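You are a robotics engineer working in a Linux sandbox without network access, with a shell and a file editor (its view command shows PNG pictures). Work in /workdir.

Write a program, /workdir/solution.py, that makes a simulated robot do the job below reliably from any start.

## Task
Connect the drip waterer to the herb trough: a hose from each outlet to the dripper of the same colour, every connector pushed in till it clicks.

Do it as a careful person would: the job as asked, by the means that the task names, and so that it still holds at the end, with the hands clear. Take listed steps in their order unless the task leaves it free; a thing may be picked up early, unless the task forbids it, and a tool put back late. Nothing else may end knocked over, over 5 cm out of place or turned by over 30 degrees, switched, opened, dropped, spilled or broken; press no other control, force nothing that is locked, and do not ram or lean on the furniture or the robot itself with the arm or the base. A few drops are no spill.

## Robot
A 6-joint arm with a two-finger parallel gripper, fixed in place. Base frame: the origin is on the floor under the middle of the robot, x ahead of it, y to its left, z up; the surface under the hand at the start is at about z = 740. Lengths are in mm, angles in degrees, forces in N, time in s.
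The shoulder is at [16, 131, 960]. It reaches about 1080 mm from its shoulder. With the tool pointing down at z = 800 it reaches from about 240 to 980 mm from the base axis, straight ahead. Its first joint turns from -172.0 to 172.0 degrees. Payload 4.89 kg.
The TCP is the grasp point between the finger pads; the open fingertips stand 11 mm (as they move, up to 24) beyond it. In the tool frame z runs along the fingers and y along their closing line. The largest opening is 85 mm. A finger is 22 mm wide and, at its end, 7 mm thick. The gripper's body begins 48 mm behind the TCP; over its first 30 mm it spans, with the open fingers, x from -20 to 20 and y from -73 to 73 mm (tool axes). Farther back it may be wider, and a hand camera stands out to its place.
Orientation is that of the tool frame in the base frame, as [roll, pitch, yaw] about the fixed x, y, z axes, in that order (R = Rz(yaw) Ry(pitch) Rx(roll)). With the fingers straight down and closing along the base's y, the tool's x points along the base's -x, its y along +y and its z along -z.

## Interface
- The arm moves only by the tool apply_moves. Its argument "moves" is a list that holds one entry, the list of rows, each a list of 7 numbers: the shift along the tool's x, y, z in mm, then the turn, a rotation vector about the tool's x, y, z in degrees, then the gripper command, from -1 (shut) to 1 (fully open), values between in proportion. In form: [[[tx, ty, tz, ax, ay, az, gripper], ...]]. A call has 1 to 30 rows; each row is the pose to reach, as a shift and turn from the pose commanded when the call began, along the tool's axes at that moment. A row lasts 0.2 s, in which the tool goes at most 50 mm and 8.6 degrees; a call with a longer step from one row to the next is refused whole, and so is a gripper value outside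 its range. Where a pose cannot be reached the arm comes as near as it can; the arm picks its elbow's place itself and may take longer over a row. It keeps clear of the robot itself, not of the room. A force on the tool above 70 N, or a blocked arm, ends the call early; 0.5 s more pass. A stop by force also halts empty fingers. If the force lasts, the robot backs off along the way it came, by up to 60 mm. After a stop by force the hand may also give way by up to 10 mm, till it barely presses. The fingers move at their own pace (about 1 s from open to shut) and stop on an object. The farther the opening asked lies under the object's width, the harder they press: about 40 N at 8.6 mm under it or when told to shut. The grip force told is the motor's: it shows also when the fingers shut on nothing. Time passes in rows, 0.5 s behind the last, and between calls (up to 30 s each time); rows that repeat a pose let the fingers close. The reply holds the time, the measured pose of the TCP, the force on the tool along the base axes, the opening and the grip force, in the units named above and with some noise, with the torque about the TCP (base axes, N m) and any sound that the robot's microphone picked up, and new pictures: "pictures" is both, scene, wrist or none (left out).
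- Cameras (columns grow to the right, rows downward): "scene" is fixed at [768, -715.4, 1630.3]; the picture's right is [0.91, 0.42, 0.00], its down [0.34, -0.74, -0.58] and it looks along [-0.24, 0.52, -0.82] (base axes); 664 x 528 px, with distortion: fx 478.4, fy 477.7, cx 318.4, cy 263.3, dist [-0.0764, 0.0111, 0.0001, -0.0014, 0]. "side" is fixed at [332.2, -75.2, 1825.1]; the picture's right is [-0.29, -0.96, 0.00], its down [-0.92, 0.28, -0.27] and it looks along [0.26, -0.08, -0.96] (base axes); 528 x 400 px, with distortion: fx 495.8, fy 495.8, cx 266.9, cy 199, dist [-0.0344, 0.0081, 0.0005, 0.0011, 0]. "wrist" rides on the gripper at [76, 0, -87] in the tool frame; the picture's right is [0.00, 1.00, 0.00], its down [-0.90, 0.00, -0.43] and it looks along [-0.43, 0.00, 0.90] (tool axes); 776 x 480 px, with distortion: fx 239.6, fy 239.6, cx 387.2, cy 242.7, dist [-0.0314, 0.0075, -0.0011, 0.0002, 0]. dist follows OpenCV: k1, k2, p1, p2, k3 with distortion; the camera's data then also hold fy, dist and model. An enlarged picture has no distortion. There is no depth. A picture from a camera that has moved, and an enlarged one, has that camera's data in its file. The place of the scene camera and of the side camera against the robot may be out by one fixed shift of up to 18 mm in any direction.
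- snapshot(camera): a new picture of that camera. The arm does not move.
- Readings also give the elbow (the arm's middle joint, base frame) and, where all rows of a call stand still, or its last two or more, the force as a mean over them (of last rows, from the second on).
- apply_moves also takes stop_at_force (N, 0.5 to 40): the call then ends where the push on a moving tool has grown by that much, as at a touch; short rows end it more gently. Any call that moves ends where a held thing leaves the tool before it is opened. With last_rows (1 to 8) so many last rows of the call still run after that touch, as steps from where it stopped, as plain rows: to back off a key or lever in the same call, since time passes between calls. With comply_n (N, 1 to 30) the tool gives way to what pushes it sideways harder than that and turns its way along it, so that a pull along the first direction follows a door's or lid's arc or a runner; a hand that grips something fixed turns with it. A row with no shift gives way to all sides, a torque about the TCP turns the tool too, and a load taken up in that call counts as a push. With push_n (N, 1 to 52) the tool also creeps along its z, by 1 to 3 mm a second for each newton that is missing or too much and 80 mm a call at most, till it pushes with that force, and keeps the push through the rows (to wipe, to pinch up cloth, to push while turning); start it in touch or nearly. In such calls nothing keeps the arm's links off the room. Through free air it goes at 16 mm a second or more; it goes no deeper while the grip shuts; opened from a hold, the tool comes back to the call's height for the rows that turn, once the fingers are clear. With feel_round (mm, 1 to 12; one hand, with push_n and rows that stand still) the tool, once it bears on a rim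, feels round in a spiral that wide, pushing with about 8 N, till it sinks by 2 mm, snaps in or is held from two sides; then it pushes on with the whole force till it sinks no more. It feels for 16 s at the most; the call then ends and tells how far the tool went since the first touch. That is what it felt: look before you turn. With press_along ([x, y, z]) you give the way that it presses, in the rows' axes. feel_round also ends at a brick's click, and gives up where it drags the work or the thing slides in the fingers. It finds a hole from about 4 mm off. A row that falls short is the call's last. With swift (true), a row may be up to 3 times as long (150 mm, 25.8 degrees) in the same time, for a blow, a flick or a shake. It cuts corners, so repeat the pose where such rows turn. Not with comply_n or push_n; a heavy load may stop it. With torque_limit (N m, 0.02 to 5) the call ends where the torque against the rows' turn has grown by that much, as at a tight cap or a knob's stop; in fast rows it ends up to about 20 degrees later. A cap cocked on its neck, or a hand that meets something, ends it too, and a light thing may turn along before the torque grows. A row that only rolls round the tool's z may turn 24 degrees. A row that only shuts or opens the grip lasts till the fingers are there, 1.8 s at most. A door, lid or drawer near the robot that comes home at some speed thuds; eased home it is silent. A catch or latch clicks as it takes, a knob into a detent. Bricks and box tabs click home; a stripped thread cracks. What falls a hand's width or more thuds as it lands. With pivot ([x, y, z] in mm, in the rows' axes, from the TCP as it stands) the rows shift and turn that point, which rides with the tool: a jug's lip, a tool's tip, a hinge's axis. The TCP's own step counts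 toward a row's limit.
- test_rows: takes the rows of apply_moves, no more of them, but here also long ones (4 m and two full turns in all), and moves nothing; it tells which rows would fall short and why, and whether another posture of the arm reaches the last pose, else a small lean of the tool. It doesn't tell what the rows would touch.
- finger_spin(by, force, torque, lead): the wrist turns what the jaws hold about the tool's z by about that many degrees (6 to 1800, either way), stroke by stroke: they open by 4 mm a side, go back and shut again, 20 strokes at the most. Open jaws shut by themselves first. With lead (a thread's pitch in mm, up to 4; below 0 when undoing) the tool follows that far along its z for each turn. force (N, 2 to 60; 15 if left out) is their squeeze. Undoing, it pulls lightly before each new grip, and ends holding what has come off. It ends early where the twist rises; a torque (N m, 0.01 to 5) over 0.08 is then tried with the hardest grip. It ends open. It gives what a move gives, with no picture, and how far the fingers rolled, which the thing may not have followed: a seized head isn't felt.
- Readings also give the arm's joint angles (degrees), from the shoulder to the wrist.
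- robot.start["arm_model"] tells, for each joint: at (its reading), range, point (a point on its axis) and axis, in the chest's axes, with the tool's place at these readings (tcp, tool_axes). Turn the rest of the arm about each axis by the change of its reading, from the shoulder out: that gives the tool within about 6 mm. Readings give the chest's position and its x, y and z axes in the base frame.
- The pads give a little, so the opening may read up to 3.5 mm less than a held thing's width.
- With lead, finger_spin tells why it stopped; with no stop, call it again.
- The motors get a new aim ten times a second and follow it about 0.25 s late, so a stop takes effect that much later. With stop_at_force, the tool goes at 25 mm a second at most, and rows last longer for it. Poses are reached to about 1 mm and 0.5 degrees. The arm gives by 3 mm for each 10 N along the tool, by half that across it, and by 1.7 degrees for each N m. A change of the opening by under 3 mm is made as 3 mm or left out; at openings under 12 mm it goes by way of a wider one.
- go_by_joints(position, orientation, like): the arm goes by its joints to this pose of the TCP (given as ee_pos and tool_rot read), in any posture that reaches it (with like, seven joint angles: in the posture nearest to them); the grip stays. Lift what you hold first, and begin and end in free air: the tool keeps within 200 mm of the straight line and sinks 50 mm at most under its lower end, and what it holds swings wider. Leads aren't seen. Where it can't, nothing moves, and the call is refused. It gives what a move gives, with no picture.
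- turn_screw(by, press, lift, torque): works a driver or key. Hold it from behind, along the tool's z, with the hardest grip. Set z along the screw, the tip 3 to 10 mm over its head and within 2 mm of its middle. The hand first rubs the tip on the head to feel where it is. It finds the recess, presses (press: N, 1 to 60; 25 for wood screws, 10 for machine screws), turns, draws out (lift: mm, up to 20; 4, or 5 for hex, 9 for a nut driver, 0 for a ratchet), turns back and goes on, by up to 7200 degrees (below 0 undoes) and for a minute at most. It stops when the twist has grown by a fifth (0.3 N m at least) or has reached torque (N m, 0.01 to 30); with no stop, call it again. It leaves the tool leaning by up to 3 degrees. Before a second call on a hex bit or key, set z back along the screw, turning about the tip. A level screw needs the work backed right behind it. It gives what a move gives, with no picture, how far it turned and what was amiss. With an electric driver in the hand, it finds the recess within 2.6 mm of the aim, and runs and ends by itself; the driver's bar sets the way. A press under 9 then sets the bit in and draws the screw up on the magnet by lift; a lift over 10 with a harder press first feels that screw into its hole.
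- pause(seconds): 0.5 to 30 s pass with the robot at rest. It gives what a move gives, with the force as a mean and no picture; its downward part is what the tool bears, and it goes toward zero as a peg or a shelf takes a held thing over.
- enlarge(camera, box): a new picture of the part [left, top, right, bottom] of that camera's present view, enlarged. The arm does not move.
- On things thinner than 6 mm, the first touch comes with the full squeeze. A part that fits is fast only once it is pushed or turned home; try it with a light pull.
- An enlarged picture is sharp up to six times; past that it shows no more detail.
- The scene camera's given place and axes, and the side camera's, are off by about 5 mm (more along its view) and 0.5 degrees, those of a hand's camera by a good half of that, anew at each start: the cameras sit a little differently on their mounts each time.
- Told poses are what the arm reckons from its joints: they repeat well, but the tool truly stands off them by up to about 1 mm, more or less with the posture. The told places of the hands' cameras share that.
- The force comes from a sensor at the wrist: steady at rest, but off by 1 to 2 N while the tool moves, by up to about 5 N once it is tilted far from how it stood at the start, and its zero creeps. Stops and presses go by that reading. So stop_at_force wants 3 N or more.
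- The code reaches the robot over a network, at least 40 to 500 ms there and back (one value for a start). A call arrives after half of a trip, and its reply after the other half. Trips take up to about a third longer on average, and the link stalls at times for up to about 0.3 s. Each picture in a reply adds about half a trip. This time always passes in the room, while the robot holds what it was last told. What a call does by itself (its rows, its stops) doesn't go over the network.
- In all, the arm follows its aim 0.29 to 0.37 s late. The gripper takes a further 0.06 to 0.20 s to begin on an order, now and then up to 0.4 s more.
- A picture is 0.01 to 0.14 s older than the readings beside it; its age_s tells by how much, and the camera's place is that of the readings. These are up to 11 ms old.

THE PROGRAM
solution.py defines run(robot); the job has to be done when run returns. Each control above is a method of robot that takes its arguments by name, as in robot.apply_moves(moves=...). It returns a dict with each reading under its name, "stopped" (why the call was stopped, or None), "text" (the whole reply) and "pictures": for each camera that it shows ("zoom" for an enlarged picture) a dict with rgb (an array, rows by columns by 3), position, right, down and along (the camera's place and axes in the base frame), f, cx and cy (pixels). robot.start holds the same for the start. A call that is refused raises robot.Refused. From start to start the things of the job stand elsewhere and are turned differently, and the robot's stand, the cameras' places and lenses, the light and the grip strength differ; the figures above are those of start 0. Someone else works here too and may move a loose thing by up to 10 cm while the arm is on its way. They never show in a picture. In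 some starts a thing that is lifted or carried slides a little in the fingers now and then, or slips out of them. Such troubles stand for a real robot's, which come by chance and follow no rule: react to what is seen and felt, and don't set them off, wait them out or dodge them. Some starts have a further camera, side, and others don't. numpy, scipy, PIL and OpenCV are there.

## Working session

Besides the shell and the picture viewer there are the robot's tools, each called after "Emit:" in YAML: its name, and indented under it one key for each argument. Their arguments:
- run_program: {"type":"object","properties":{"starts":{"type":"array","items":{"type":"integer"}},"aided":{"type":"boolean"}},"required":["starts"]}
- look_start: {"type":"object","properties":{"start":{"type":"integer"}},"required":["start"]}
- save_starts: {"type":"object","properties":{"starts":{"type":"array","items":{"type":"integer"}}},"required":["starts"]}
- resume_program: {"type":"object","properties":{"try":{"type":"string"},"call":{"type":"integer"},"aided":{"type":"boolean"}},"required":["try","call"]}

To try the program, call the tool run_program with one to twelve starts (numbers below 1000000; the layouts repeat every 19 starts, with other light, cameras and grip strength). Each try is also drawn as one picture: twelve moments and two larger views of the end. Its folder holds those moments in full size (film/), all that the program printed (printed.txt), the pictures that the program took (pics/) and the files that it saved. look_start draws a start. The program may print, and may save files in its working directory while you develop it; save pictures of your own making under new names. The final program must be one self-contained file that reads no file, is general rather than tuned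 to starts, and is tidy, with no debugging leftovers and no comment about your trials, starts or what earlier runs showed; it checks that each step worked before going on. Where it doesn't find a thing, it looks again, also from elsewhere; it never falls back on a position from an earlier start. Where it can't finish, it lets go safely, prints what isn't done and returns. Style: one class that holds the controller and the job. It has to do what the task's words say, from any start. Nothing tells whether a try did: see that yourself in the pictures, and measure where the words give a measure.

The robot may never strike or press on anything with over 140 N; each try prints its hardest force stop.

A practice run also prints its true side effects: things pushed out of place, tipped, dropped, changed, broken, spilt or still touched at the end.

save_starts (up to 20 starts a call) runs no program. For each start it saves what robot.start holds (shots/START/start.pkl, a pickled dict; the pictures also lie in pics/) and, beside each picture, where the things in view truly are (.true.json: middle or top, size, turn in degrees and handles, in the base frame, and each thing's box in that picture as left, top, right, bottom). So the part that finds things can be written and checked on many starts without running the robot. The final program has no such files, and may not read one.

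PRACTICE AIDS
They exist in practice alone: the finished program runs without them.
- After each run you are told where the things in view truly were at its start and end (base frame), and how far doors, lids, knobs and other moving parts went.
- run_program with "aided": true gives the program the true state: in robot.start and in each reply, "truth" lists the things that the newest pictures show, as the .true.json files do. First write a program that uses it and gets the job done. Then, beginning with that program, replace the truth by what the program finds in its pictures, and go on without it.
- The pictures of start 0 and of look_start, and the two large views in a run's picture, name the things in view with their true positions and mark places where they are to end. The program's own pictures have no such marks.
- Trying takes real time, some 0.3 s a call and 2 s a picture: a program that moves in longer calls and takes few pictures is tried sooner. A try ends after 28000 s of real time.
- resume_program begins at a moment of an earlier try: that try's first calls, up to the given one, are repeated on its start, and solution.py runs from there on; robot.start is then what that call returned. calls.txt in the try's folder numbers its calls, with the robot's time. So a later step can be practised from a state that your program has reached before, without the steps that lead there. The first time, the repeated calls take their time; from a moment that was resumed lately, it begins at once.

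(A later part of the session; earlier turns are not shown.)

```bash
cd /workdir; sed -n 1,420p dev/core.py
```

```text
"""Connects each outlet of a drip waterer to the dripper of the same colour in a herb trough.

Lengths are in mm and angles in degrees. A connector is a pair (middle of its body, unit vector
towards its tip); a tool pose is a pair (TCP, rotation matrix), both in the base frame.
"""
import collections
import colorsys
import contextlib
import itertools

import cv2
import numpy as np
from numpy.linalg import norm
from scipy import ndimage, optimize
from scipy.spatial import cKDTree
from scipy.spatial.distance import cdist
from scipy.spatial.transform import Rotation

EAST, UP = np.array([1.0, 0.0, 0.0]), np.array([0.0, 0.0, 1.0])
OUTLETS, DRIPPERS = 0, 1
HUES = {"red": 0, "orange": 25, "yellow": 50, "green": 120, "blue": 220, "purple": 285}

# The arm, and the joint angles that it is kept within.
UPPER_ARM, FOREARM, SIDE_STEP, WRIST_STEP, HAND = 425.0, 392.0, 134.0, 100.0, 242.3
JOINT_LOW = np.array([-165, -30, 12, -60, 20, -170])
JOINT_HIGH = np.array([165, 105, 154, 238, 144, 170])

# The hand, in the tool frame.
OPENING, FINGER_END, PAD_HALF = 30.0, 24.0, 11.0
GAZE = np.array([-0.15, 0.0, 0.99])  # middle of what the wrist camera sees past the fingers
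HAND_BOXES = [  # (x from, x to, y from, y to, z from, z to) at OPENING, mirrored in y
    (-11, 11, 15, 22, -10, 24), (-12, 12, 16, 29, -15, 6), (-14, 14, 16, 39, -45, -12),
    (-20, 20, 0, 63, -88, -45), (-39, 39, -39, 39, -215, -85), (-58, -38, -22, 22, -120, -70),
    (66, 96, -15, 15, -113, -82), (38, 84, -14, 14, -128, -105)]

# A connector, along its axis from the middle of its body, and its hose.
TIP, BODY, BOOT = 23.0, 12.0, 20.0
HOSE_LENGTH, TRACE_STEP = 405.0, 6.0
HANG = 175.0  # how far a hose's free end hangs below the other, when that is held upright
LANDINGS = np.array([(67, 21), (65, 32), (60, 43)])  # and how far beside and ahead of it
DETOURS = np.array([(0, 0), (40, 0), (0, -50), (40, -50), (60, -80)])  # of the held end; the free one follows half way

# How a connector looks.
FAR_EDGES = [  # straight pieces of one half of its outline: two ends of (along, towards the eye, sideways)
    ((11, 2.9, 7), (6, 2.9, 7)), ((6, 2.9, 7), (1, 2.9, 7)), ((0, 2.9, 7), (-5, 2.9, 7)), ((-5, 2.9, 7), (-10, 2.9, 7)),
    ((21.5, 0, 3), (19, 0, 3)), ((19, 0, 3), (16.5, 0, 3)), ((-15, 0, 4.2), (-19, 0, 3.5)), ((12, 7, 0), (12, 7, 2.6)),
    ((12, 6.4, 3.5), (12, 3.5, 6.4)), ((-12, 7, 0), (-12, 7, 2.6)), ((23, 2, 0), (23, 2, 1))]
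HELD_EDGES = [  # the same for what shows between the fingers; the last piece is the end of the tip
    ((21.5, 0, 3), (18.5, 0, 3)), ((18.5, 0, 3), (15.5, 0, 3)), ((11, 7, 2.9), (5, 7, 2.9)),
    ((-3, 7, 2.9), (-10, 7, 2.9)), ((-15, 0, 4.15), (-19, 0, 3.6)), ((12, 7, 0), (12, 7, 2.6)),
    ((12, 6.4, 3.5), (12, 3.5, 6.4)), ((-20, 3.5, 0), (-20, 2.9, 2)), ((22, 2.9, 0.8), (22, 1.8, 2.4)),
    ((22.1, 0, 2.9), (22.9, 0, 2.1)), ((23, 2, 0), (23, 1.6, 1.2))]
FAINT = {"looks": 0.2, "colour": 0.03}  # the step at which an edge counts half
FAR_FIT = [("looks", 5), ("looks", 4), ("looks", 3), ("looks", 2), ("colour", 1.2), ("colour", 1.2)]
HELD_FIT = [("colour", 0.8), ("colour", 0.5), ("colour", 0.3), ("colour", 0.3)]
GREY, BRASS, BLACK = 0, 1, 2
PATTERN = [(-15, GREY), (-9, GREY), (0, GREY), (9, GREY), (17, BRASS), (21, BRASS), (-25, BLACK), (-32, BLACK)]

# The waterer and the trough, measured from the tops of their sockets.
TABLE, SOCKET_RADIUS, OUTLET_HEIGHT = 740.0, 12.0, 85.0
CASES = [((0, 0, -60), (47, 107, 50)), ((26, 0, -74), (49, 178, 50))]  # middle and half size
PLANT_OFFSET, PLANT_RADIUS, PLANT_HEIGHT = 47.0, 22.0, 52.0
ARCH_HEIGHT, CLEAR_HEIGHT, EYE_HEIGHT = 215.0, 250.0, 385.0

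# The work. Places to search and to park in are given from the outlets: towards the trough, along the row.
LIFT, HOVER, TOUCH_DOWN, DEPTH, SET_BACK = 60.0, 20.0, 40.0, 3.0, 4.0
TRIES, AWKWARD = 8, 70  # failures allowed for a colour; the cost of a plan that is worth bettering
LEANS, ROUNDS, BACK_OFFS = np.arange(30, 86, 5), np.arange(0, 360, 15), (70, 170)
SEARCH = [(0, 295), (0, -295), (80, 100), (80, -100), (200, 300), (200, -300), (0, 520), (0, -520), (-140, 120),
          (-140, -120), (200, 520), (200, -520), (300, 100), (300, -100)]
CLOSE_LOOKS = [  # (row to look at or None for both, eye from there, heading)
    (None, (-200, 0, 300), 180), (None, (-40, 200, 300), 90), (None, (-40, -200, 300), 270),
    (OUTLETS, (0, 50, 210), 120), (OUTLETS, (-60, -50, 210), 240), (DRIPPERS, (-80, 0, 230), 180)]
PARKING = [(out, side * along, 0) for out in (-25, 50) for along in (165, 215, 265) for side in (1, -1)]
PECKS = sorted(((1.6 * (a + b % 2 / 2), 1.4 * b) for a in range(-3, 4) for b in range(-2, 3)),
               key=lambda peck: np.hypot(peck[0], 1.3 * peck[1]))[:19]


def unit(v):
    return np.asarray(v, float) / norm(v, axis=-1, keepdims=True)


def dot(a, b):
    return (a * b).sum(-1)


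def across(v, axis):
    """The direction of v, less its part along the axis."""
    return unit(v - dot(v, axis)[..., None] * axis + 1e-9)


def frame(z, x):
    z, x = np.broadcast_arrays(unit(z), across(x, unit(z)))
    return np.stack([x, np.cross(z, x), z], -1)


def swung(v, axis, degrees):
    """v turned about an axis at right angles to it."""
    a = np.radians(degrees)[..., None]
    return np.cos(a) * v + np.sin(a) * np.cross(axis, v)


def angle(a, b):
    return np.degrees(np.arccos(np.clip(dot(unit(a), unit(b)), -1, 1)))


def yaw_between(a, b):
    """The turn about the vertical that takes one direction to another."""
    return np.degrees(np.arctan2(a[..., 0] * b[..., 1] - a[..., 1] * b[..., 0], dot(a[..., :2], b[..., :2])))


def ramp(x, zero, one):
    return np.clip((x - zero) / (one - zero), 0, 1)


def lattice(*axes):
    return np.stack(np.meshgrid(*axes, indexing="ij"), -1)


def project(view, points):
    """Pixels of points in a picture; what is behind the camera falls outside it."""
    d = (points - view["position"]) @ view["axes"]
    x, y = np.moveaxis(d[..., :2] / np.maximum(d[..., 2:], 1e-3), -1, 0)
    if view.get("dist") is not None:
        r = np.minimum(x * x + y * y, 3)
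        x, y = np.array([x, y]) * (1 + view["dist"][0] * r + view["dist"][1] * r * r)
    return np.stack([view["f"] * x + view["cx"], view.get("fy", view["f"]) * y + view["cy"]], -1)


def sample(image, pixels):
    flat = np.clip(pixels, -9, 9999).astype(np.float32).reshape(-1, 2)
    grid = np.pad(flat, ((0, -len(flat) % 1024), (0, 0))).reshape(-1, 1024, 2)
    values = cv2.remap(image, grid, None, cv2.INTER_LINEAR).reshape(-1, *image.shape[2:])
    return values[:len(flat)].reshape(pixels.shape[:-1] + image.shape[2:])


def top_view(view, middle, half, grain):
    """The picture redrawn on the level plane through `middle`, and the plane's points."""
    steps = np.arange(-half, half + grain / 2, grain)
    points = middle + lattice(steps, steps, [0])[:, :, 0]
    return sample(view["rgb"].astype(np.float32), project(view, points)), points


def ring_mean(image, inner, outer, grain):
    n = int(outer / grain) + 1
    radius = np.hypot(*np.mgrid[-n:n + 1, -n:n + 1]) * grain
    ring = ((radius >= inner) & (radius <= outer)).astype(np.float32)
    return cv2.filter2D(image, -1, ring / ring.sum())


def tint_match(pixels, colours):
    """How well pixels agree with colours, whatever their brightness."""
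    a, b = (rgb / (rgb.sum(-1, keepdims=True) + 10) for rgb in (pixels, colours))
    return np.exp(-dot(a - b, a - b) / 0.1 ** 2)


def peaks(score, size, least):
    found = np.argwhere((score == ndimage.maximum_filter(score, size)) & (score > least))
    return tuple(found[np.argsort(-score[tuple(found.T)])].T)


def socket_score(image, grain):
    """How much each place of a top view is an evenly coloured face round a colourless hole."""
    face = ring_mean(image, 5.5, 9.5, grain)
    spread = np.sqrt(np.maximum(ring_mean(image ** 2, 5.5, 9.5, grain) - face ** 2, 0).sum(-1))
    hole, colour = ring_mean(np.ptp(image, axis=-1), 0, 3.2, grain), np.ptp(face, axis=-1)
    return (colour - hole - 1.5 * spread) / (colour + 15), face


def find_hole(view, near, within):
    """Where the hole of a socket shows on the level plane through `near`, or None."""
    grain, border = 0.25, 40
    image, points = top_view(view, near, within + border * grain, grain)
    score, face = socket_score(image, grain)
    score = score[border:-border, border:-border]
    if score.max() < 0.15:
        return None
    best = tuple(np.add(np.unravel_index(score.argmax(), score.shape), border))
    pale, hole = ramp(np.ptp(image, axis=-1) / np.ptp(face[best]), 0.75, 0.3), points[best]
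    for _ in range(3):
        weight = pale * (norm(points - hole, axis=-1) < 5.5) + 1e-9
        hole = (points * weight[..., None]).sum((0, 1)) / weight.sum()
    return hole


def outline(view, middle, axis, edges):
    """Pixels of the ends of a connector's edge pieces."""
    towards = across(view["position"] - middle, axis)
    basis = np.stack([axis, towards, np.cross(axis, towards)], -2)
    both_halves = np.concatenate([edges, np.multiply(edges, [1, 1, -1])])
    return project(view, middle[..., None, None, :] + both_halves @ basis[..., None, :, :])


def edge_contrast(image, ends, offsets):
    """The image's step across each edge piece at offsets (pixels) from it, and the pieces' normals."""
    first, run = ends[..., 0, :], ends[..., 1, :] - ends[..., 0, :]
    normal = unit(run[..., ::-1] * [1, -1] + 1e-9)
    on_edge = first[..., None, :] + np.linspace(0.1, 0.9, 5)[:, None] * run[..., None, :]
    pixels = on_edge[..., None, :] + offsets[:, None] * normal[..., None, None, :]
    step = sample(image, pixels + normal[..., None, None, :]) - sample(image, pixels - normal[..., None, None, :])
    return norm(step.mean(-3), axis=-1), normal


def fit_connector(views, middle, axis, edges, rounds):
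    """Draws a connector's outline onto the edges in the pictures; gives it and the share of edges met.

    Each round names the image to use and how far (mm) to seek. Each of several pictures may be a little off.
    """
    basis = frame(axis, UP + [0.3, 0.2, 0])[:, :2]
    scales = [view["f"] / norm(middle - view["position"]) for view in views]
    priors = np.append(np.full(5, 0.02), np.full(2 * len(views), 0.5))

    def connector(x):
        return middle + x[:3], unit(axis + basis @ x[3:5] / BOOT)

    def outlines(x):
        return [outline(v, *connector(x), edges) + off * k for v, off, k in zip(views, x[5:].reshape(-1, 2), scales)]

    def gaps(x):
        return dot(np.mean(outlines(x), 2) - places, normals) / np.reshape(scales, (-1, 1))

    x, steps = np.zeros(len(priors)), np.linspace(-1, 1, 41)
    for image, reach in rounds:
        marks = []
        for view, ends, scale in zip(views, outlines(x), scales):
            contrast, normal = edge_contrast(view[image], ends, steps * reach * scale)
            crest = contrast == ndimage.maximum_filter1d(contrast, 3, axis=1)
            crest[:, [0, -1]] = False
            best = (crest * np.sqrt(contrast) * np.exp(-0.5 * steps ** 2)).argmax(1)
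            found = (crest * contrast)[np.arange(len(best)), best]
            mark = ends.mean(1) + normal * steps[best, None] * reach * scale
            marks.append((mark, normal, found / (found + FAINT[image])))
        places, normals, weights = map(np.array, zip(*marks))
        x = optimize.least_squares(lambda x: np.append(gaps(x) * weights, x * priors), x,
                                   loss="cauchy", f_scale=reach / 4).x
    return connector(x), np.mean((np.abs(gaps(x)) < reach / 2) & (weights > 0.25))


def likeness(view, middles, axes):
    """How much a picture looks as if connectors lay there: grey body, brass tip and black hose."""
    return np.mean([sample(view["looks"], project(view, middles + s * axes))[..., kind] for s, kind in PATTERN], axis=0)


def refit_connector(view, middle, axis):
    """A connector's shift from where it was seen before, by one picture; None if it does not show near there."""
    ray, steps = unit(middle - view["position"]), np.arange(-20, 21)
    shifts = lattice(steps, steps, [0]).reshape(-1, 3) @ frame(ray, axis).T
    axes, sideways = swung(axis, across(ray, axis), np.arange(-16, 17, 4)), unit(np.cross(ray, axis))
    score = sum(likeness(view, middle + shifts[:, None] + aside * sideways, axes) for aside in (-1.5, 1.5)) / 2
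    best, way = np.unravel_index((score - 0.005 * norm(shifts, axis=1)[:, None]).argmax(), score.shape)
    (found, _), met = fit_connector([view], middle + shifts[best], axes[way], FAR_EDGES, FAR_FIT[2:])
    ray, shift = unit(found - view["position"]), found - middle
    if met < 0.5 or score[best, way] < 0.5:
        return None
    return shift - ray * (shift[2] / ray[2] if ray[2] < -0.5 else shift @ ray)


def straight(start, goal):
    """The straight way between two poses, as a function of the share of it that is done."""
    turn = Rotation.from_matrix(start[1].T @ goal[1]).as_rotvec()
    return lambda share: (start[0] + share * (goal[0] - start[0]),
                          start[1] @ Rotation.from_rotvec(share * turn).as_matrix())


def paced(way, step, twist=8.0):
    """Poses along a way, at most `step` mm and `twist` degrees apart."""
    share = np.linspace(0, 1, 400)
    positions, turns = way(share[:, None])
    turned = np.degrees(Rotation.from_matrix(turns[:-1].swapaxes(1, 2) @ turns[1:]).magnitude())
    rows = np.append(0, np.cumsum(np.maximum(norm(np.diff(positions, axis=0), axis=1) / step, turned / twist) + 1e-9))
    return list(zip(*way(np.interp(np.linspace(0, rows[-1], int(rows[-1]) + 2)[1:], rows, share)[:, None])))


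def hand_balls():
    """The hand as balls (x, y, z, radius) in the tool frame."""
    balls = []
    for box in np.reshape(HAND_BOXES, (-1, 3, 2)):
        radius = np.ptp(box, axis=1).min() / 2
        axes = [np.linspace(a + radius, b - radius, int(np.ceil((b - a) / radius / 1.5 - 4 / 3 - 1e-6)) + 1)
                for a, b in box]
        balls += [(*p, radius) for p in lattice(*axes).reshape(-1, 3)]
        if radius < 30:
            balls += [(*p, 0) for p in lattice(*box).reshape(-1, 3)]
    return np.unique(np.concatenate([balls, np.multiply(balls, [1, -1, 1, 1])]), axis=0)


def grip_pose(middle, axis, heading, lean, depth):
    """The tool pose that holds a connector, leaning off its axis, with the fingers pointing along `heading`."""
    cos, sin = np.cos(np.radians(lean))[..., None], np.sin(np.radians(lean))[..., None]
    turn = frame(cos * axis + sin * heading, sin * axis - cos * heading)
    end = middle + (BODY - SET_BACK - PAD_HALF * sin) * axis + np.asarray(depth)[..., None] * heading
    return end - FINGER_END * turn[..., 2], turn


def holding_pose(held, heading, tip):
    """The tool pose that has a held connector upright with its tip at this place."""
    turn = frame(-UP, heading) @ frame(held[1], UP).T
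    return tip - turn @ (held[0] + TIP * held[1]), turn


def carry_yaws(connector, grips, seats):
    """How far a connector is twisted about the vertical between each way round of taking it and of seating it."""
    upright = Rotation.align_vectors([-UP], [connector[1]])[0]
    return yaw_between(upright.apply(grips[1][0, :, :, 1])[:, None], seats[1][0, :, :, 1])


def same_hose(one, other):
    """Whether two traces, from either end, run along the same hose."""
    return np.median(cdist(one, other).min(1)) < 8


# A loose end is a connector with the points along its hose. The rest of a plan holds for a hose's first end only.
Plan = collections.namedtuple("Plan", "cost grip seat row connector hose landing detour", defaults=(None, None))


class Trouble(Exception):
    """A step that did not work out, and the tool poses that are better avoided from now on."""

    def __init__(self, what, *poses):
        super().__init__(what)
        self.poses = poses


class HoseJob:
    def __init__(self, robot):
        self.robot = robot
        self.shoulder = np.array(robot.start["chest position"]) + robot.start["arm_model"]["point"][0]
        self.clicks = self.surveys = 0
        self.read(robot.start)
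        self.aim, self.opening = self.pose, 85.0
        lens = self.view_of(robot.start["pictures"]["wrist"])
        self.lens = dict(lens, position=(lens["position"] - self.pose[0]) @ self.pose[1],
                         axes=self.pose[1].T @ lens["axes"])
        self.mount = np.zeros(6)  # the wrist camera's shift and turn from where it is said to be
        self.white = np.full(3, 200.0)
        self.balls = hand_balls()
        self.sockets = np.zeros((2, 5, 3))  # [outlets or drippers, colour]
        self.colours = np.zeros((2, 5, 3))
        self.filled = np.zeros((2, 5), bool)
        self.hoses = {}  # colour: points along its hose
        self.free_ends = {}  # colour: where the second connector of its hose was last known to be
        self.spares = []  # (connector, points along its hose) for the ends of the loose hoses
        self.joined = np.zeros(5, bool)  # colours whose hose was seen to run from outlet to dripper
        self.failed = []  # tool poses at which a try went wrong
        self.trail = [self.aim]  # tool poses from where the fingers last shut
        self.top = TABLE + 10 + OUTLET_HEIGHT  # height of the outlets

    # ---------------------------------------------------------------- the arm

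    def joints(self, position, turn):
        """Joint angles for tool poses (NaN if there are none), and points along the wrist and forearm."""
        z = turn[..., 2]
        wrist = position - HAND * z - self.shoulder
        with np.errstate(invalid="ignore"):
            base = np.arctan2(wrist[..., 1], wrist[..., 0]) - np.arcsin(SIDE_STEP / norm(wrist[..., :2], axis=-1))
            ahead = swung(EAST, UP, np.degrees(base))
            left = np.cross(UP, ahead)
            pitch = np.degrees(np.arctan2(dot(z, ahead), z[..., 2])) % 360 - 90
            link = swung(UP, left, pitch)
            end = wrist - WRIST_STEP * link - SIDE_STEP * left
            elbow = np.arccos((dot(end, end) - UPPER_ARM ** 2 - FOREARM ** 2) / (2 * UPPER_ARM * FOREARM))
            lift = (np.arctan2(dot(end, ahead), end[..., 2])
                    - np.arctan2(FOREARM * np.sin(elbow), UPPER_ARM + FOREARM * np.cos(elbow)))
            roll = np.arctan2(-dot(turn[..., 0], np.cross(z, link)), -dot(turn[..., 0], link))
            base, lift, elbow, roll = np.degrees([base, lift, elbow, roll])
            q = np.stack([base, lift, elbow, lift + elbow - pitch + 90, angle(z, left), roll], -1)
        fore = swung(UP, left, lift + elbow)
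        return q, self.shoulder + np.stack([wrist, end + SIDE_STEP * left, end, end - 100 * fore, end - 200 * fore], -2)

    def reaches(self, position, turn):
        q = self.joints(position, turn)[0]
        base, lift = q[..., 0], q[..., 1]
        clear_of_stand = (lift > -6 - 0.3 * np.maximum(60 - base, 0)) & (base > -103 - 0.55 * np.maximum(lift - 22, 0))
        return ((q > JOINT_LOW) & (q < JOINT_HIGH)).all(-1) & clear_of_stand

    def tool_pose(self, q):
        base, lift, elbow, bend, swing, roll = np.moveaxis(q, -1, 0)
        left, pitch = swung(EAST, UP, base + 90), lift + elbow - bend + 90
        upper, fore, link = (swung(UP, left, degrees) for degrees in (lift, lift + elbow, pitch))
        z = swung(left, -link, swing)
        position = self.shoulder + UPPER_ARM * upper + FOREARM * fore + SIDE_STEP * left + WRIST_STEP * link + HAND * z
        return position, frame(z, -swung(link, z, roll))

    def read(self, reply):
        self.reply = reply
        turn = Rotation.from_euler("xyz", reply["tool_rot"], degrees=True).as_matrix()
        self.pose = np.array(reply["ee_pos"], float), turn
        self.force = np.array(reply.get("mean force", reply["ft_force"]), float)
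        sounds = [line for line in reply["text"].splitlines() if line.startswith("heard")]
        self.clicks += any("snap" in line or "click" in line for line in sounds)

    def follow(self, poses, **options):
        """Sends the tool through poses, one to a row; tells whether it got to the end.

        The force's zero changes as the tool tilts, so a call that watches the force turns only a little.
        """
        grip = min(self.opening / 42.5 - 1, 1.0)
        while poses:
            origin, axes = self.aim
            rows = np.array([[*(p - origin) @ axes, *Rotation.from_matrix(axes.T @ r).as_rotvec(degrees=True), grip]
                             for p, r in poses[:30]])
            count = np.cumprod(norm(rows[:, 3:6], axis=1) < (22 if options else 170)).sum()
            self.read(self.robot.apply_moves(moves=[rows[:count].tolist()], **options))
            if self.reply["stopped"] or "out of reach" in self.reply["text"]:
                self.aim = self.pose
                return False
            self.aim, poses = poses[count - 1], poses[count:]
        return True

    def go(self, position, turn=None, step=40.0, rest=0, **options):
        """Moves the tool along a straight line, then holds still for some rows."""
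        goal = position, self.aim[1] if turn is None else turn
        return self.follow(paced(straight(self.aim, goal), step) + [goal] * rest, **options)

    def settle(self):
        """Comes to rest in free air, so that the next move starts from the measured pose."""
        self.follow([self.aim] * 2)
        self.aim = self.pose

    def set_opening(self, opening):
```

```bash
cd /workdir; sed -n 420,860p dev/core.py
```

```text
    def set_opening(self, opening):
        self.opening = opening
        self.follow([self.aim] * 4)

    def highest(self, position, turn):
        """The pose raised towards the free air above the hoses, as far as the arm reaches."""
        above = position + np.arange(0, max(self.top + CLEAR_HEIGHT - position[2], 0) + 5, 10)[:, None] * UP
        return above[max(np.cumprod(self.reaches(above, turn)).sum() - 1, 0)], turn

    def sweep(self, start, goal, level):
        """The way between two poses that the joints allow, kept up at a level and within reach."""
        first, last = (self.joints(*pose)[0] for pose in (start, goal))
        if np.isnan(first + last).any():
            return straight(start, goal)

        def way(lift, inward):
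            def poses(share):
                positions, turns = self.tool_pose(first + share * (last - first))
                middle = np.minimum(1, 4 * np.minimum(share, 1 - share))
                line = start[0][2] + share * (goal[0][2] - start[0][2])
                wanted = line + middle * np.maximum(level - line, 0)
                return (positions + lift * np.maximum(wanted - positions[:, 2:], 0) * UP
                        + inward * middle * across(self.shoulder - positions, UP)), turns
            return poses

        ways = [way(lift, inward) for lift in (1, 0.7, 0.4, 0) for inward in (0, 50, -50, 100, -100)]
        return max(ways, key=lambda poses: self.reaches(*poses(np.linspace(0, 1, 40)[:, None])).sum())

    def travel(self, position, turn):
        """Moves the empty hand to a pose by way of the free air above the hoses."""
        self.go(*self.highest(*self.aim), step=48)
        return self.follow(paced(self.sweep(self.aim, (position, turn), self.top + CLEAR_HEIGHT), 48))

    def descend(self, position, turn):
        """Goes down to a pose, slowly and ready to stop once among the rigid things."""
        above = position + max(self.top + 110 - position[2], 0) * UP
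        if self.aim[0][2] > above[2] and not self.go(above, turn, step=35):
            return False
        return self.go(position, turn, step=5, stop_at_force=9)

    # ---------------------------------------------------------------- the things in the way

    def row_frame(self, row):
        """Middle and axes (away from the waterer's front, along the row, up) of a row of sockets."""
        middle = self.sockets[row].mean(0)
        along = np.linalg.svd(self.sockets[row] - middle)[2][0]
        away = np.cross(along, UP)
        return middle, frame(UP, away * np.sign(away @ np.diff(self.sockets.mean(1), axis=0)[0]))

    def ranks(self):
        """Each socket's number in its row, from -2 to 2."""
        return np.argsort(np.argsort(self.sockets @ self.row_frame(OUTLETS)[1][:, 1])) - 2

    def clearance(self, points):
        """Distance of points from the board, the waterer, the trough, its plants, the sockets and their plugs."""
        gap = points[..., 2] - (self.top - OUTLET_HEIGHT)
        posts = [(s, SOCKET_RADIUS) for s in self.sockets.reshape(-1, 3)]
        posts += [(s + (BODY + BOOT) * UP, 7.5) for s in self.sockets[self.filled]]
        for row, (centre, half) in enumerate(CASES):
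            middle, axes = self.row_frame(row)
            out = np.abs((points - middle) @ axes - centre) - half
            gap = np.minimum(gap, norm(np.maximum(out, 0), axis=-1) + np.minimum(out.max(-1), 0))
        posts += [(s + axes @ [PLANT_OFFSET, 0, PLANT_HEIGHT], PLANT_RADIUS) for s in self.sockets[DRIPPERS]]
        for top, radius in posts:
            beside = np.hypot(points[..., 0] - top[0], points[..., 1] - top[1]) - radius
            above = points[..., 2] - top[2]
            past_rim = (beside > 0) & (above > 0)
            gap = np.minimum(gap, np.where(past_rim, np.hypot(beside, above), np.maximum(beside, above)))
        return gap

    def blocked(self, eyes, points):
        """Whether the waterer or the trough stands between eyes and points."""
        hidden = False
        for row, (centre, half) in enumerate(CASES):
            middle, axes = self.row_frame(row)
            eye, ray = (eyes - middle) @ axes - centre, (points - eyes) @ axes + 1e-9
            near, far = -eye / ray - half / np.abs(ray), -eye / ray + half / np.abs(ray)
            hidden |= near.max(-1) < np.minimum(far.min(-1), 0.97)
        return hidden

    def in_sight(self, view, points):
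        """Which points a picture shows, not hidden by the fingers, the waterer or the trough."""
        x, y = np.moveaxis(project(view, points), -1, 0)
        rows, columns = view["rgb"].shape[:2]
        shown = (x > 1) & (x < columns - 2) & (y > 1) & (y < min(rows - 2, view["cy"] + 0.16 * view["f"]))
        return shown & ~self.blocked(view["position"], points)

    # ---------------------------------------------------------------- pictures

    @staticmethod
    def view_of(picture, mount=np.zeros(6)):
        axes = np.column_stack([picture["right"], picture["down"], picture["along"]])
        return dict(picture, picture=picture, position=np.array(picture["position"]) + axes @ mount[:3],
                    axes=axes @ Rotation.from_rotvec(mount[3:], degrees=True).as_matrix())

    def prepare(self, view):
        """Adds the colour slopes, and the likeness of each pixel to a connector's body, its tip and a hose."""
        image = cv2.GaussianBlur((view["rgb"] / self.white).astype(np.float32), (0, 0), 0.8)
        red, green, blue = cv2.split(image)
        light = image.max(-1)
        chroma = (light - image.min(-1)) / (light + 0.03)
        sunk = 1 - light / (cv2.morphologyEx(light, cv2.MORPH_CLOSE, np.ones((15, 15))) + 0.01)
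        grey = ramp(chroma, 0.36, 0.2) * ramp(light, 0.15, 0.25) * ramp(light, 0.98, 0.85)
        brass = ramp(blue / (red + 0.02), 0.42, 0.27) * ramp(np.abs(green / (red + 0.01) - 0.76), 0.26, 0.14)
        black = np.maximum(ramp(light + 0.25 * np.maximum(chroma - 0.25, 0), 0.3, 0.18),
                           ramp(sunk, 0.35, 0.6) * ramp(light, 0.45, 0.3))
        view["looks"] = cv2.GaussianBlur(np.dstack([grey, brass, black]), (0, 0), 1.0)
        view["colour"] = image
        return view

    def enlarge(self, target, radius):
        """A wrist picture of the ball with this middle and radius."""
        position, turn = self.pose
        lens = dict(self.lens, position=position + turn @ self.lens["position"], axes=turn @ self.lens["axes"])
        size = np.array(lens["rgb"].shape[1::-1])
        half = np.minimum(size / size[1] * radius * lens["f"] / norm(target - lens["position"]), size / 2)
        middle = np.clip(project(lens, target), half, size - half)
        box = np.round(np.append(middle - half, middle + half)).astype(int).tolist()
        reply = self.robot.enlarge(camera="wrist", box=box)
        return self.prepare(self.view_of(reply["pictures"]["zoom"], self.mount))

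    def eye_poses(self, eyes, target, headings):
        """Tool poses [eye, heading] in which the wrist camera faces a target, and which of them can be taken up."""
        turns = frame(target - eyes[..., None, :], swung(EAST, UP, headings)) @ frame(GAZE, EAST).T
        positions = eyes[..., None, :] - turns @ self.lens["position"]
        lowest = positions[..., 2] + (turns[..., 2, :] @ self.balls[:, :3].T - self.balls[:, 3]).min(-1)
        tallest = self.top + (ARCH_HEIGHT if self.filled.any() else PLANT_HEIGHT)
        return positions, turns, self.reaches(positions, turns) & (lowest > tallest)

    def effort(self, positions, turns):
        q = self.joints(positions, turns)[0]
        return np.abs(q - np.delete(self.reply["joint angles"], 2)).sum(-1) + 0.3 * np.abs(q[..., 5])

    def look_from(self, eyes, target, headings=ROUNDS):
        """Brings the wrist camera to the handiest of these eyes, facing the target; gives its number, or None."""
        positions, turns, possible = self.eye_poses(np.reshape(eyes, (-1, 3)), target, headings)
        if not possible.any():
            return None
        best = np.unravel_index(np.where(possible, self.effort(positions, turns), np.inf).argmin(), possible.shape)
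        self.travel(positions[best], turns[best])
        self.settle()
        return best[0]

    def viewpoints(self, target, count, slant):
        """Eyes within reach that see a place from well-spread sides, about this far off the vertical."""
        self.surveys += 1
        ways = swung(EAST, UP, 37 * self.surveys + np.arange(0, 360, 20))
        heights = np.outer(EYE_HEIGHT - np.arange(4) * 35, UP)
        eyes = np.multiply.outer([5, 130, 200, 270, 340, 420], ways)[:, :, None] + heights
        eyes = np.append(target[:2], self.top) + eyes.reshape(-1, 3)
        eyes = eyes[self.eye_poses(eyes, target, ROUNDS)[2].any(1)]
        if len(eyes) < count:
            raise Trouble("a place could not be looked at")
        tilt, chosen = angle(eyes - target, UP), []
        cost = 0.3 * tilt + np.maximum(tilt - slant, 0) + 0.05 * np.abs(norm(eyes - target, axis=1) - 480)
        if self.sockets.any():
            cost += 60 * self.blocked(eyes, target)
        for _ in range(count):
            chosen.append(eyes[cost.argmin()])
            cost += 70 * np.exp(-(angle(eyes - target, chosen[-1] - target) / 30) ** 2)
        return chosen

    def survey(self, target, radii, slant=33, count=5):
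        """Pictures of a place from several sides; one list of them for each radius."""
        eyes, views = self.viewpoints(target, count, slant), []
        while eyes:
            eyes.pop(self.look_from(eyes, target))
            views.append([self.enlarge(target, radius) for radius in radii])
        return [list(same) for same in zip(*views)]

    def agreed(self, views, points, value):
        """The mean of value(view) over the pictures that show each point."""
        shown = np.array([self.in_sight(view, points) for view in views])
        return (shown * np.array([value(view) for view in views])).sum(0) / np.maximum(shown.sum(0), 2.5)

    # ---------------------------------------------------------------- finding things

    def spot_waterer(self, view):
        """(Sureness, middle) of the likeliest row of five differently coloured dots in a picture."""
        grain = 2.5
        image, points = top_view(view, np.array([100.0, 0, self.top]), 900, grain)
        ahead = angle(points - view["position"], view["axes"][:, 2]) < 63
        vivid = np.ptp(image, axis=-1) / (image.max(-1) + 15) * ahead
        score = ring_mean(vivid, 0, 11, grain) - ring_mean(vivid, 17, 24, grain)
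        found = tuple(index[:80] for index in peaks(score, 9, 0.1))
        dots, weights, colours = points[found], score[found], ring_mean(image, 0, 9, grain)[found]
        colours = colours / colours.sum(1, keepdims=True)
        best = 0.0, None
        for a, b in itertools.combinations(dots, 2):
            if 110 < norm(a - b) < 220:
                gaps = cdist(np.linspace(a, b, 5), dots)
                met = gaps.argmin(1)[gaps.min(1) < 7]
                sureness = weights[met].sum() * norm(colours[met] - colours[met].mean(0), axis=1).mean()
                if len(met) >= 4 and sureness > best[0]:
                    best = sureness, (a + b) / 2
        return best

    def likely_places(self):
        """Where the waterer seems to stand: first in the pictures of the start, then in new ones from round about."""
        pictures = self.robot.start["pictures"].values()
        for way in swung(EAST, UP, np.array([0, -50, 50, -100, 100, 0])):
            spots = [self.spot_waterer(self.view_of(picture)) for picture in pictures]
            yield from (middle for sureness, middle in sorted(spots, key=lambda spot: -spot[0]) if sureness > 0)
            self.look_from(450 * way + (self.top + EYE_HEIGHT) * UP, 600 * way + self.top * UP)
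            pictures = [self.robot.snapshot(camera=camera)["pictures"][camera] for camera in ("wrist", "scene")]

    def name_sockets(self, view, middle):
        """Picks the two rows of sockets out of a picture from above and pairs them by colour."""
        image, points = top_view(view, middle, 300, 1.0)
        score, face = socket_score(image, 1.0)
        found = tuple(index[:20] for index in peaks(score, 15, 0.15))
        places, colours = points[found], face[found] / face[found].sum(1, keepdims=True)
        rows = []
        for a, b in itertools.combinations(places, 2):
            gaps = cdist(np.linspace(a, b, 5), places)
            if gaps.min(1).max() < 5 and norm(a - b) > 100:
                rows.append((norm(a - b), gaps.argmin(1)))
        if len(rows) != 2:
            return False
        outlets, drippers = (row for _, row in sorted(rows, key=lambda row: row[0]))
        partner = optimize.linear_sum_assignment(cdist(colours[outlets], colours[drippers]))[1]
        self.sockets, self.colours = places[[outlets, drippers[partner]]], face[found][[outlets, drippers[partner]]]
        return True

    def measure_sockets(self, views, first=False):
        """Fits two even rows to the holes that are seen; the first time, their height and the camera's mounting too."""
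        near = self.sockets.reshape(-1, 3)
        seen = [(view["picture"], i, project(view, hole), norm(hole - view["position"]) / view["f"])
                for view in views for i in np.flatnonzero(self.in_sight(view, near) & ~self.filled.ravel())
                if (hole := find_hole(view, near[i], 12 if first else 6)) is not None]
        ranks = self.ranks()[..., None]
        pitches = (ranks * self.sockets).sum(1)[:, :2] / 10
        guess = np.concatenate([self.mount, self.sockets.mean(1).ravel(), pitches.ravel()])
        doubt = np.array([3] * 3 + [0.3] * 3 + [30] * 10 if first else [0.01] * 6 + [2, 2, 0.01] * 2 + [0.3] * 4)

        def places(x):
            return x[6:12].reshape(2, 1, 3) + ranks * np.pad(x[12:].reshape(2, 1, 2), ((0, 0), (0, 0), (0, 1)))

        def misfit(change):
            x = guess + change * doubt
            holes = places(x).reshape(-1, 3)
            gaps = [(project(self.view_of(picture, x[:6]), holes[i]) - pixel) * scale / 0.3
                    for picture, i, pixel, scale in seen]
            return np.concatenate(gaps + [change])

        x = guess + doubt * optimize.least_squares(misfit, np.zeros(len(guess)), loss="soft_l1").x
        self.mount, self.sockets = x[:6], places(x)
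        self.top = self.sockets[OUTLETS, :, 2].mean()

    def track_row(self, views, row):
        """Follows the waterer or the trough by its coloured sockets; tells whether it has been moved."""
        middle, half, grain = self.sockets[row].mean(0), 300, 2.0
        match = sum(tint_match(top_view(view, middle, half, grain)[0][:, :, None], self.colours[row]) for view in views)
        rings = cv2.split(ring_mean(match, 7, 12, grain) - ring_mean(match, 16, 22, grain))
        steps = np.arange(-130, 131, grain)
        shifts = lattice(steps, steps, [0]).reshape(-1, 1, 3)
        tries = middle + shifts + swung(self.sockets[row] - middle, UP, np.arange(-45, 46, 1.5)[:, None])[:, None]
        score = sum(sample(ring, ((tries[:, :, i] - middle)[..., 1::-1] + half) / grain)
                    for i, ring in enumerate(rings))
        moved = norm(tries - self.sockets[row], axis=-1).max(-1) > 5
        if score[moved].max() < 1.15 * score[~moved].max():
            return False
        self.sockets[row] = tries[moved][score[moved].argmax()]
        return True

    def bareness(self, view, row, colour):
        """How much of a socket's face shows close round its hole, where a plug would hide it."""
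        ring = self.sockets[row, colour] + 5.8 * swung(EAST, UP, ROUNDS)
        pixels = sample(view["rgb"].astype(np.float32), project(view, ring))
        return (tint_match(pixels, self.colours[row, colour]) > 0.3).mean()

    def find_sockets(self):
        """Finds the outlets and the drippers, then measures them from close by."""
        for place, (beyond, radius) in ((p, look) for p in self.likely_places() for look in ((70, 210), (0, 320))):
            middle = place + beyond * across(place - self.shoulder, UP)
            with contextlib.suppress(Trouble):
                (view,), = self.survey(middle, [radius], slant=0, count=1)
                if self.name_sockets(view, middle):
                    break
        else:
            raise Trouble("the waterer and the trough were not found")
        outlets, axes = self.row_frame(OUTLETS)
        lid = outlets + lattice([-25, 25], np.arange(-90, 91, 10), [-10]).reshape(-1, 3) @ axes.T
        self.white = np.median(sample(view["rgb"].astype(np.float32), project(view, lid)), axis=0)
        middle, views = self.sockets.mean((0, 1)), [view]
        for row, eye, heading in CLOSE_LOOKS:
            target = middle if row is None else self.sockets[row].mean(0)
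            facing = yaw_between(EAST, axes[:, 0]) + heading + np.array([-15, 0, 15])
            if any(self.look_from(target + axes @ eye, target, headings) is not None for headings in (facing, ROUNDS)):
                views.append(self.enlarge(target, 150 if row is None else 100))
        self.measure_sockets(views, first=True)

    def find_connectors(self, views, target, radius, least, apart):
        """The likeliest loose connectors round a place, as (likeness, share of edges met, connector)."""
        steps = np.arange(-radius, radius + 1, 4)
        heights = np.arange(self.top - OUTLET_HEIGHT - 13, max(self.top, target[2]) + 45, 4)
        points = lattice(target[0] + steps, target[1] + steps, heights).reshape(-1, 3)

        def body_by_hose(view):
            scale = view["f"] / norm(target - view["position"])
            body = cv2.GaussianBlur(view["looks"][..., GREY], (0, 0), 3 * scale)
            hose = ndimage.maximum_filter(view["looks"][..., BLACK], int(56 * scale))
            return sample(body * hose, project(view, points))

        score = self.agreed(views, points, body_by_hose)
        order = np.argsort(-score)[:2500]
        points = points[order[score[order] > 0.4]]
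        points = points[self.clearance(points + 18 * UP * (points[:, 2:] < self.top - OUTLET_HEIGHT + 6)) > 2]
        if not len(points):
            return []
        count = np.arange(200)
        rise = np.linspace(-1, 0.35, len(count))[:, None]
        axes = swung(EAST, UP, 137.5 * count) * np.sqrt(1 - rise ** 2) + rise * UP
        score = self.agreed(views, points[None], lambda view: likeness(view, points, axes[:, None]))
        found = []
        while score.max() > least and len(found) < 14:
            way, place = np.unravel_index(score.argmax(), score.shape)
            seeing = [view for view in views if self.in_sight(view, points[place])]
            connector, met = fit_connector(seeing, points[place], axes[way], FAR_EDGES, FAR_FIT)
            found.append((score.max(), met, connector))
            score[:, norm(points - points[place], axis=1) < apart] = 0
        return sorted(found, key=lambda find: -find[0] - find[1])

    def note_spares(self, place):
        """Renews the list of the loose hoses' ends round a place."""
        wide, close = self.survey(place, [260, 130])
        self.spares = [spare for spare in self.spares if norm((spare[0][0] - place)[:2]) > 120]
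        taken = [hose[end] for hose in self.hoses.values() for end in (0, -1)] + [hose[0] for _, hose in self.spares]
        for alike, met, connector in self.find_connectors(close, place, 130, 0.62, 20):
            if alike + met > 1.5 and all(norm(connector[0] - BOOT * connector[1] - boot) > 12 for boot in taken):
                hose = self.trace_hose(wide, connector)
                taken.append(hose[0])
                if len(hose) > 15 and (cdist(hose, self.sockets[self.filled] + (BODY + BOOT) * UP) > 12).all():
                    self.spares.append((connector, hose))

    def find_spares(self):
        """Looks for the loose hoses beside the waterer, then farther afield, till there are enough."""
        middle, axes = self.row_frame(OUTLETS)
        for count, (out, along) in enumerate(SEARCH):
            if len(self.spares) >= max(2 * (~self.filled.any(0)).sum() - count // 3, 1):
                break
            with contextlib.suppress(Trouble):
                self.note_spares(middle + axes @ [out, along, 7 - OUTLET_HEIGHT])
        if not self.spares:
            raise Trouble("no loose hose was found")

    def find_free_end(self, colour):
        """The loose connector of a hose that has one end plugged in, and the hose from there on."""
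        plug, wide, tried = (self.sockets[self.filled[:, colour].argmax(), colour] + BODY * UP, -UP), [], []
        places = [self.free_ends[colour]]
        while places and len(tried) < 3:
            tried.append(places.pop())
            more, close = self.survey(tried[-1], [290, 80], slant=38)
            wide += more
            for alike, met, connector in self.find_connectors(close, tried[-1], 48, 0.45, 7)[:4]:
                loose = norm(self.sockets[self.filled] + BODY * UP - connector[0], axis=1).min() > 12
                if met > 0.6 and loose and (hose := self.link(wide, connector, plug)) is not None:
                    self.hoses[colour], self.free_ends[colour] = hose, connector[0]
                    return connector, hose
            ends = [self.trace_hose(views, plug)[-1] - 10 * UP for views in (more, wide)] + [self.hoses[colour][-1]]
            places = [end for end in places + ends if cdist([end], tried).min() > 30]
        raise Trouble("the free end of a hose was not found")

    def inspect(self):
        """Sees where the sockets now stand, which plugs are still seated and how their hoses run."""
        for _ in range(3):
            wide, close = self.survey(self.sockets.mean((0, 1)) + 45 * UP, [300, 190])
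            moved = [self.track_row(wide, row) for row in (OUTLETS, DRIPPERS)]
            self.measure_sockets(close)
            if not any(moved):
                break
        for row, colour in np.argwhere(self.filled):
            seeing = [view for view in wide + close if self.in_sight(view, self.sockets[row, colour])]
            bare = [self.bareness(view, row, colour) for view in seeing]
            self.filled[row, colour] = sum(bare) <= 0.6 * len(bare)
        self.hoses, self.joined = {}, np.zeros(5, bool)
        for colour in np.flatnonzero(self.filled.any(0)):
            plugs = [(socket + BODY * UP, -UP) for socket in self.sockets[self.filled[:, colour], colour]]
            hose = self.link(wide, *plugs) if len(plugs) == 2 else None
            self.joined[colour] = hose is not None
            if hose is None:
                hose = np.concatenate([self.trace_hose(wide, plug) for plug in plugs])
            self.hoses[colour] = hose

    def trace_hose(self, views, connector):
        """Points along the hose that leaves a connector, as far as the pictures agree on it."""
        step, (middle, axis) = TRACE_STEP, connector
        paths, ways, scores = (middle - BOOT * axis)[None, None], -axis[None], np.zeros(1)
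        bends = np.radians([0] + [7] * 6 + [15] * 8 + [27] * 10)
        round_ = np.concatenate([np.linspace(0, 360, n, endpoint=False) for n in (1, 6, 8, 10)])
        best = -np.inf, paths[0]
        for _ in range(int(HOSE_LENGTH * 1.08 / step)):
            sideways = swung(across(np.array([0.6, 0.5, 0.62]), ways)[:, None], ways[:, None], round_)
            ways = (np.cos(bends)[:, None] * ways[:, None] + np.sin(bends)[:, None] * sideways).reshape(-1, 3)
            parent = np.repeat(np.arange(len(paths)), len(bends))
            points = paths[parent, -1] + step * ways
            black = self.agreed(views, points, lambda view: sample(view["looks"], project(view, points))[:, BLACK])
            scores = (scores[:, None] - 1.5 * bends ** 2).ravel() + black ** 2 - 0.3
            order = np.argsort(-scores)
            distinct = np.unique(np.round(np.hstack([points / 2.5, ways * 3]))[order], axis=0, return_index=True)[1]
            keep = order[np.sort(distinct)[:150]]
            paths, ways, scores = np.concatenate([paths[parent[keep]], points[keep, None]], 1), ways[keep], scores[keep]
            if scores[0] > best[0]:
                best = scores[0], paths[0]
        return best[1]

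    def link(self, views, first, last):
        """The hose between two connectors, if the traces from both meet where they add up to its length; else None."""
        one, other = self.trace_hose(views, first), self.trace_hose(views, last)
        lengths = TRACE_STEP * np.add.outer(np.arange(len(one)), np.arange(len(other)))
        gaps = cdist(one, other) + np.maximum(np.abs(lengths - HOSE_LENGTH) - 12, 0)
        i, j = np.unravel_index(gaps.argmin(), gaps.shape)
        return np.concatenate([one[:i], other[j::-1]]) if gaps.min() < 9 else None

    def fit_held(self, view, held):
        """Finds the connector between the fingers, where it may have slid or tilted; gives it in the tool frame."""
        (position, turn), sideways = self.pose, self.pose[1][:, 1]
        middle, axis = position + turn @ (held[0] * [1, 0, 1]), turn @ unit(held[1] * [1, 0, 1])
        edges = np.array(HELD_EDGES)
        edges[-1, :, 1] *= np.sign((middle + TIP * axis - view["position"]) @ axis)
        scale = view["f"] / norm(middle - view["position"])
        image = cv2.GaussianBlur(view["colour"], (0, 0), 0.3 * scale)
        along, deep, tilt, aside = np.arange(-9, 9.1, 0.5), np.arange(-8, 8.1, 2), np.arange(-24, 25, 3), [-0.7, 0, 0.7]
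        tries = lattice(along, deep, tilt, aside).reshape(-1, 4)
        middles = middle + tries[:, [0, 1, 3]] @ [axis, np.cross(sideways, axis), sideways]
        axes = swung(axis, sideways, tries[:, 2])

        def strength(image, middle, axis):
            contrast = edge_contrast(image, outline(view, middle, axis, edges), np.zeros(1))[0]
            return (contrast / (contrast + FAINT["colour"])).mean((-1, -2))

        score, fits = strength(image, middles, axes) - 0.02 * norm(tries / [9, 9, 24, 9], axis=1), []
        for _ in range(8):
            best = score.argmax()
            fits.append(fit_connector([view], middles[best], axes[best], edges, HELD_FIT))
            score[np.abs((tries - tries[best]) / [1.2, 3, 4, 9]).max(1) < 1] = 0
        (middle, axis), met = max(fits, key=lambda fit: strength(view["colour"], *fit[0]))
        return ((middle - position) @ turn, axis @ turn), met

    # ---------------------------------------------------------------- planning
```

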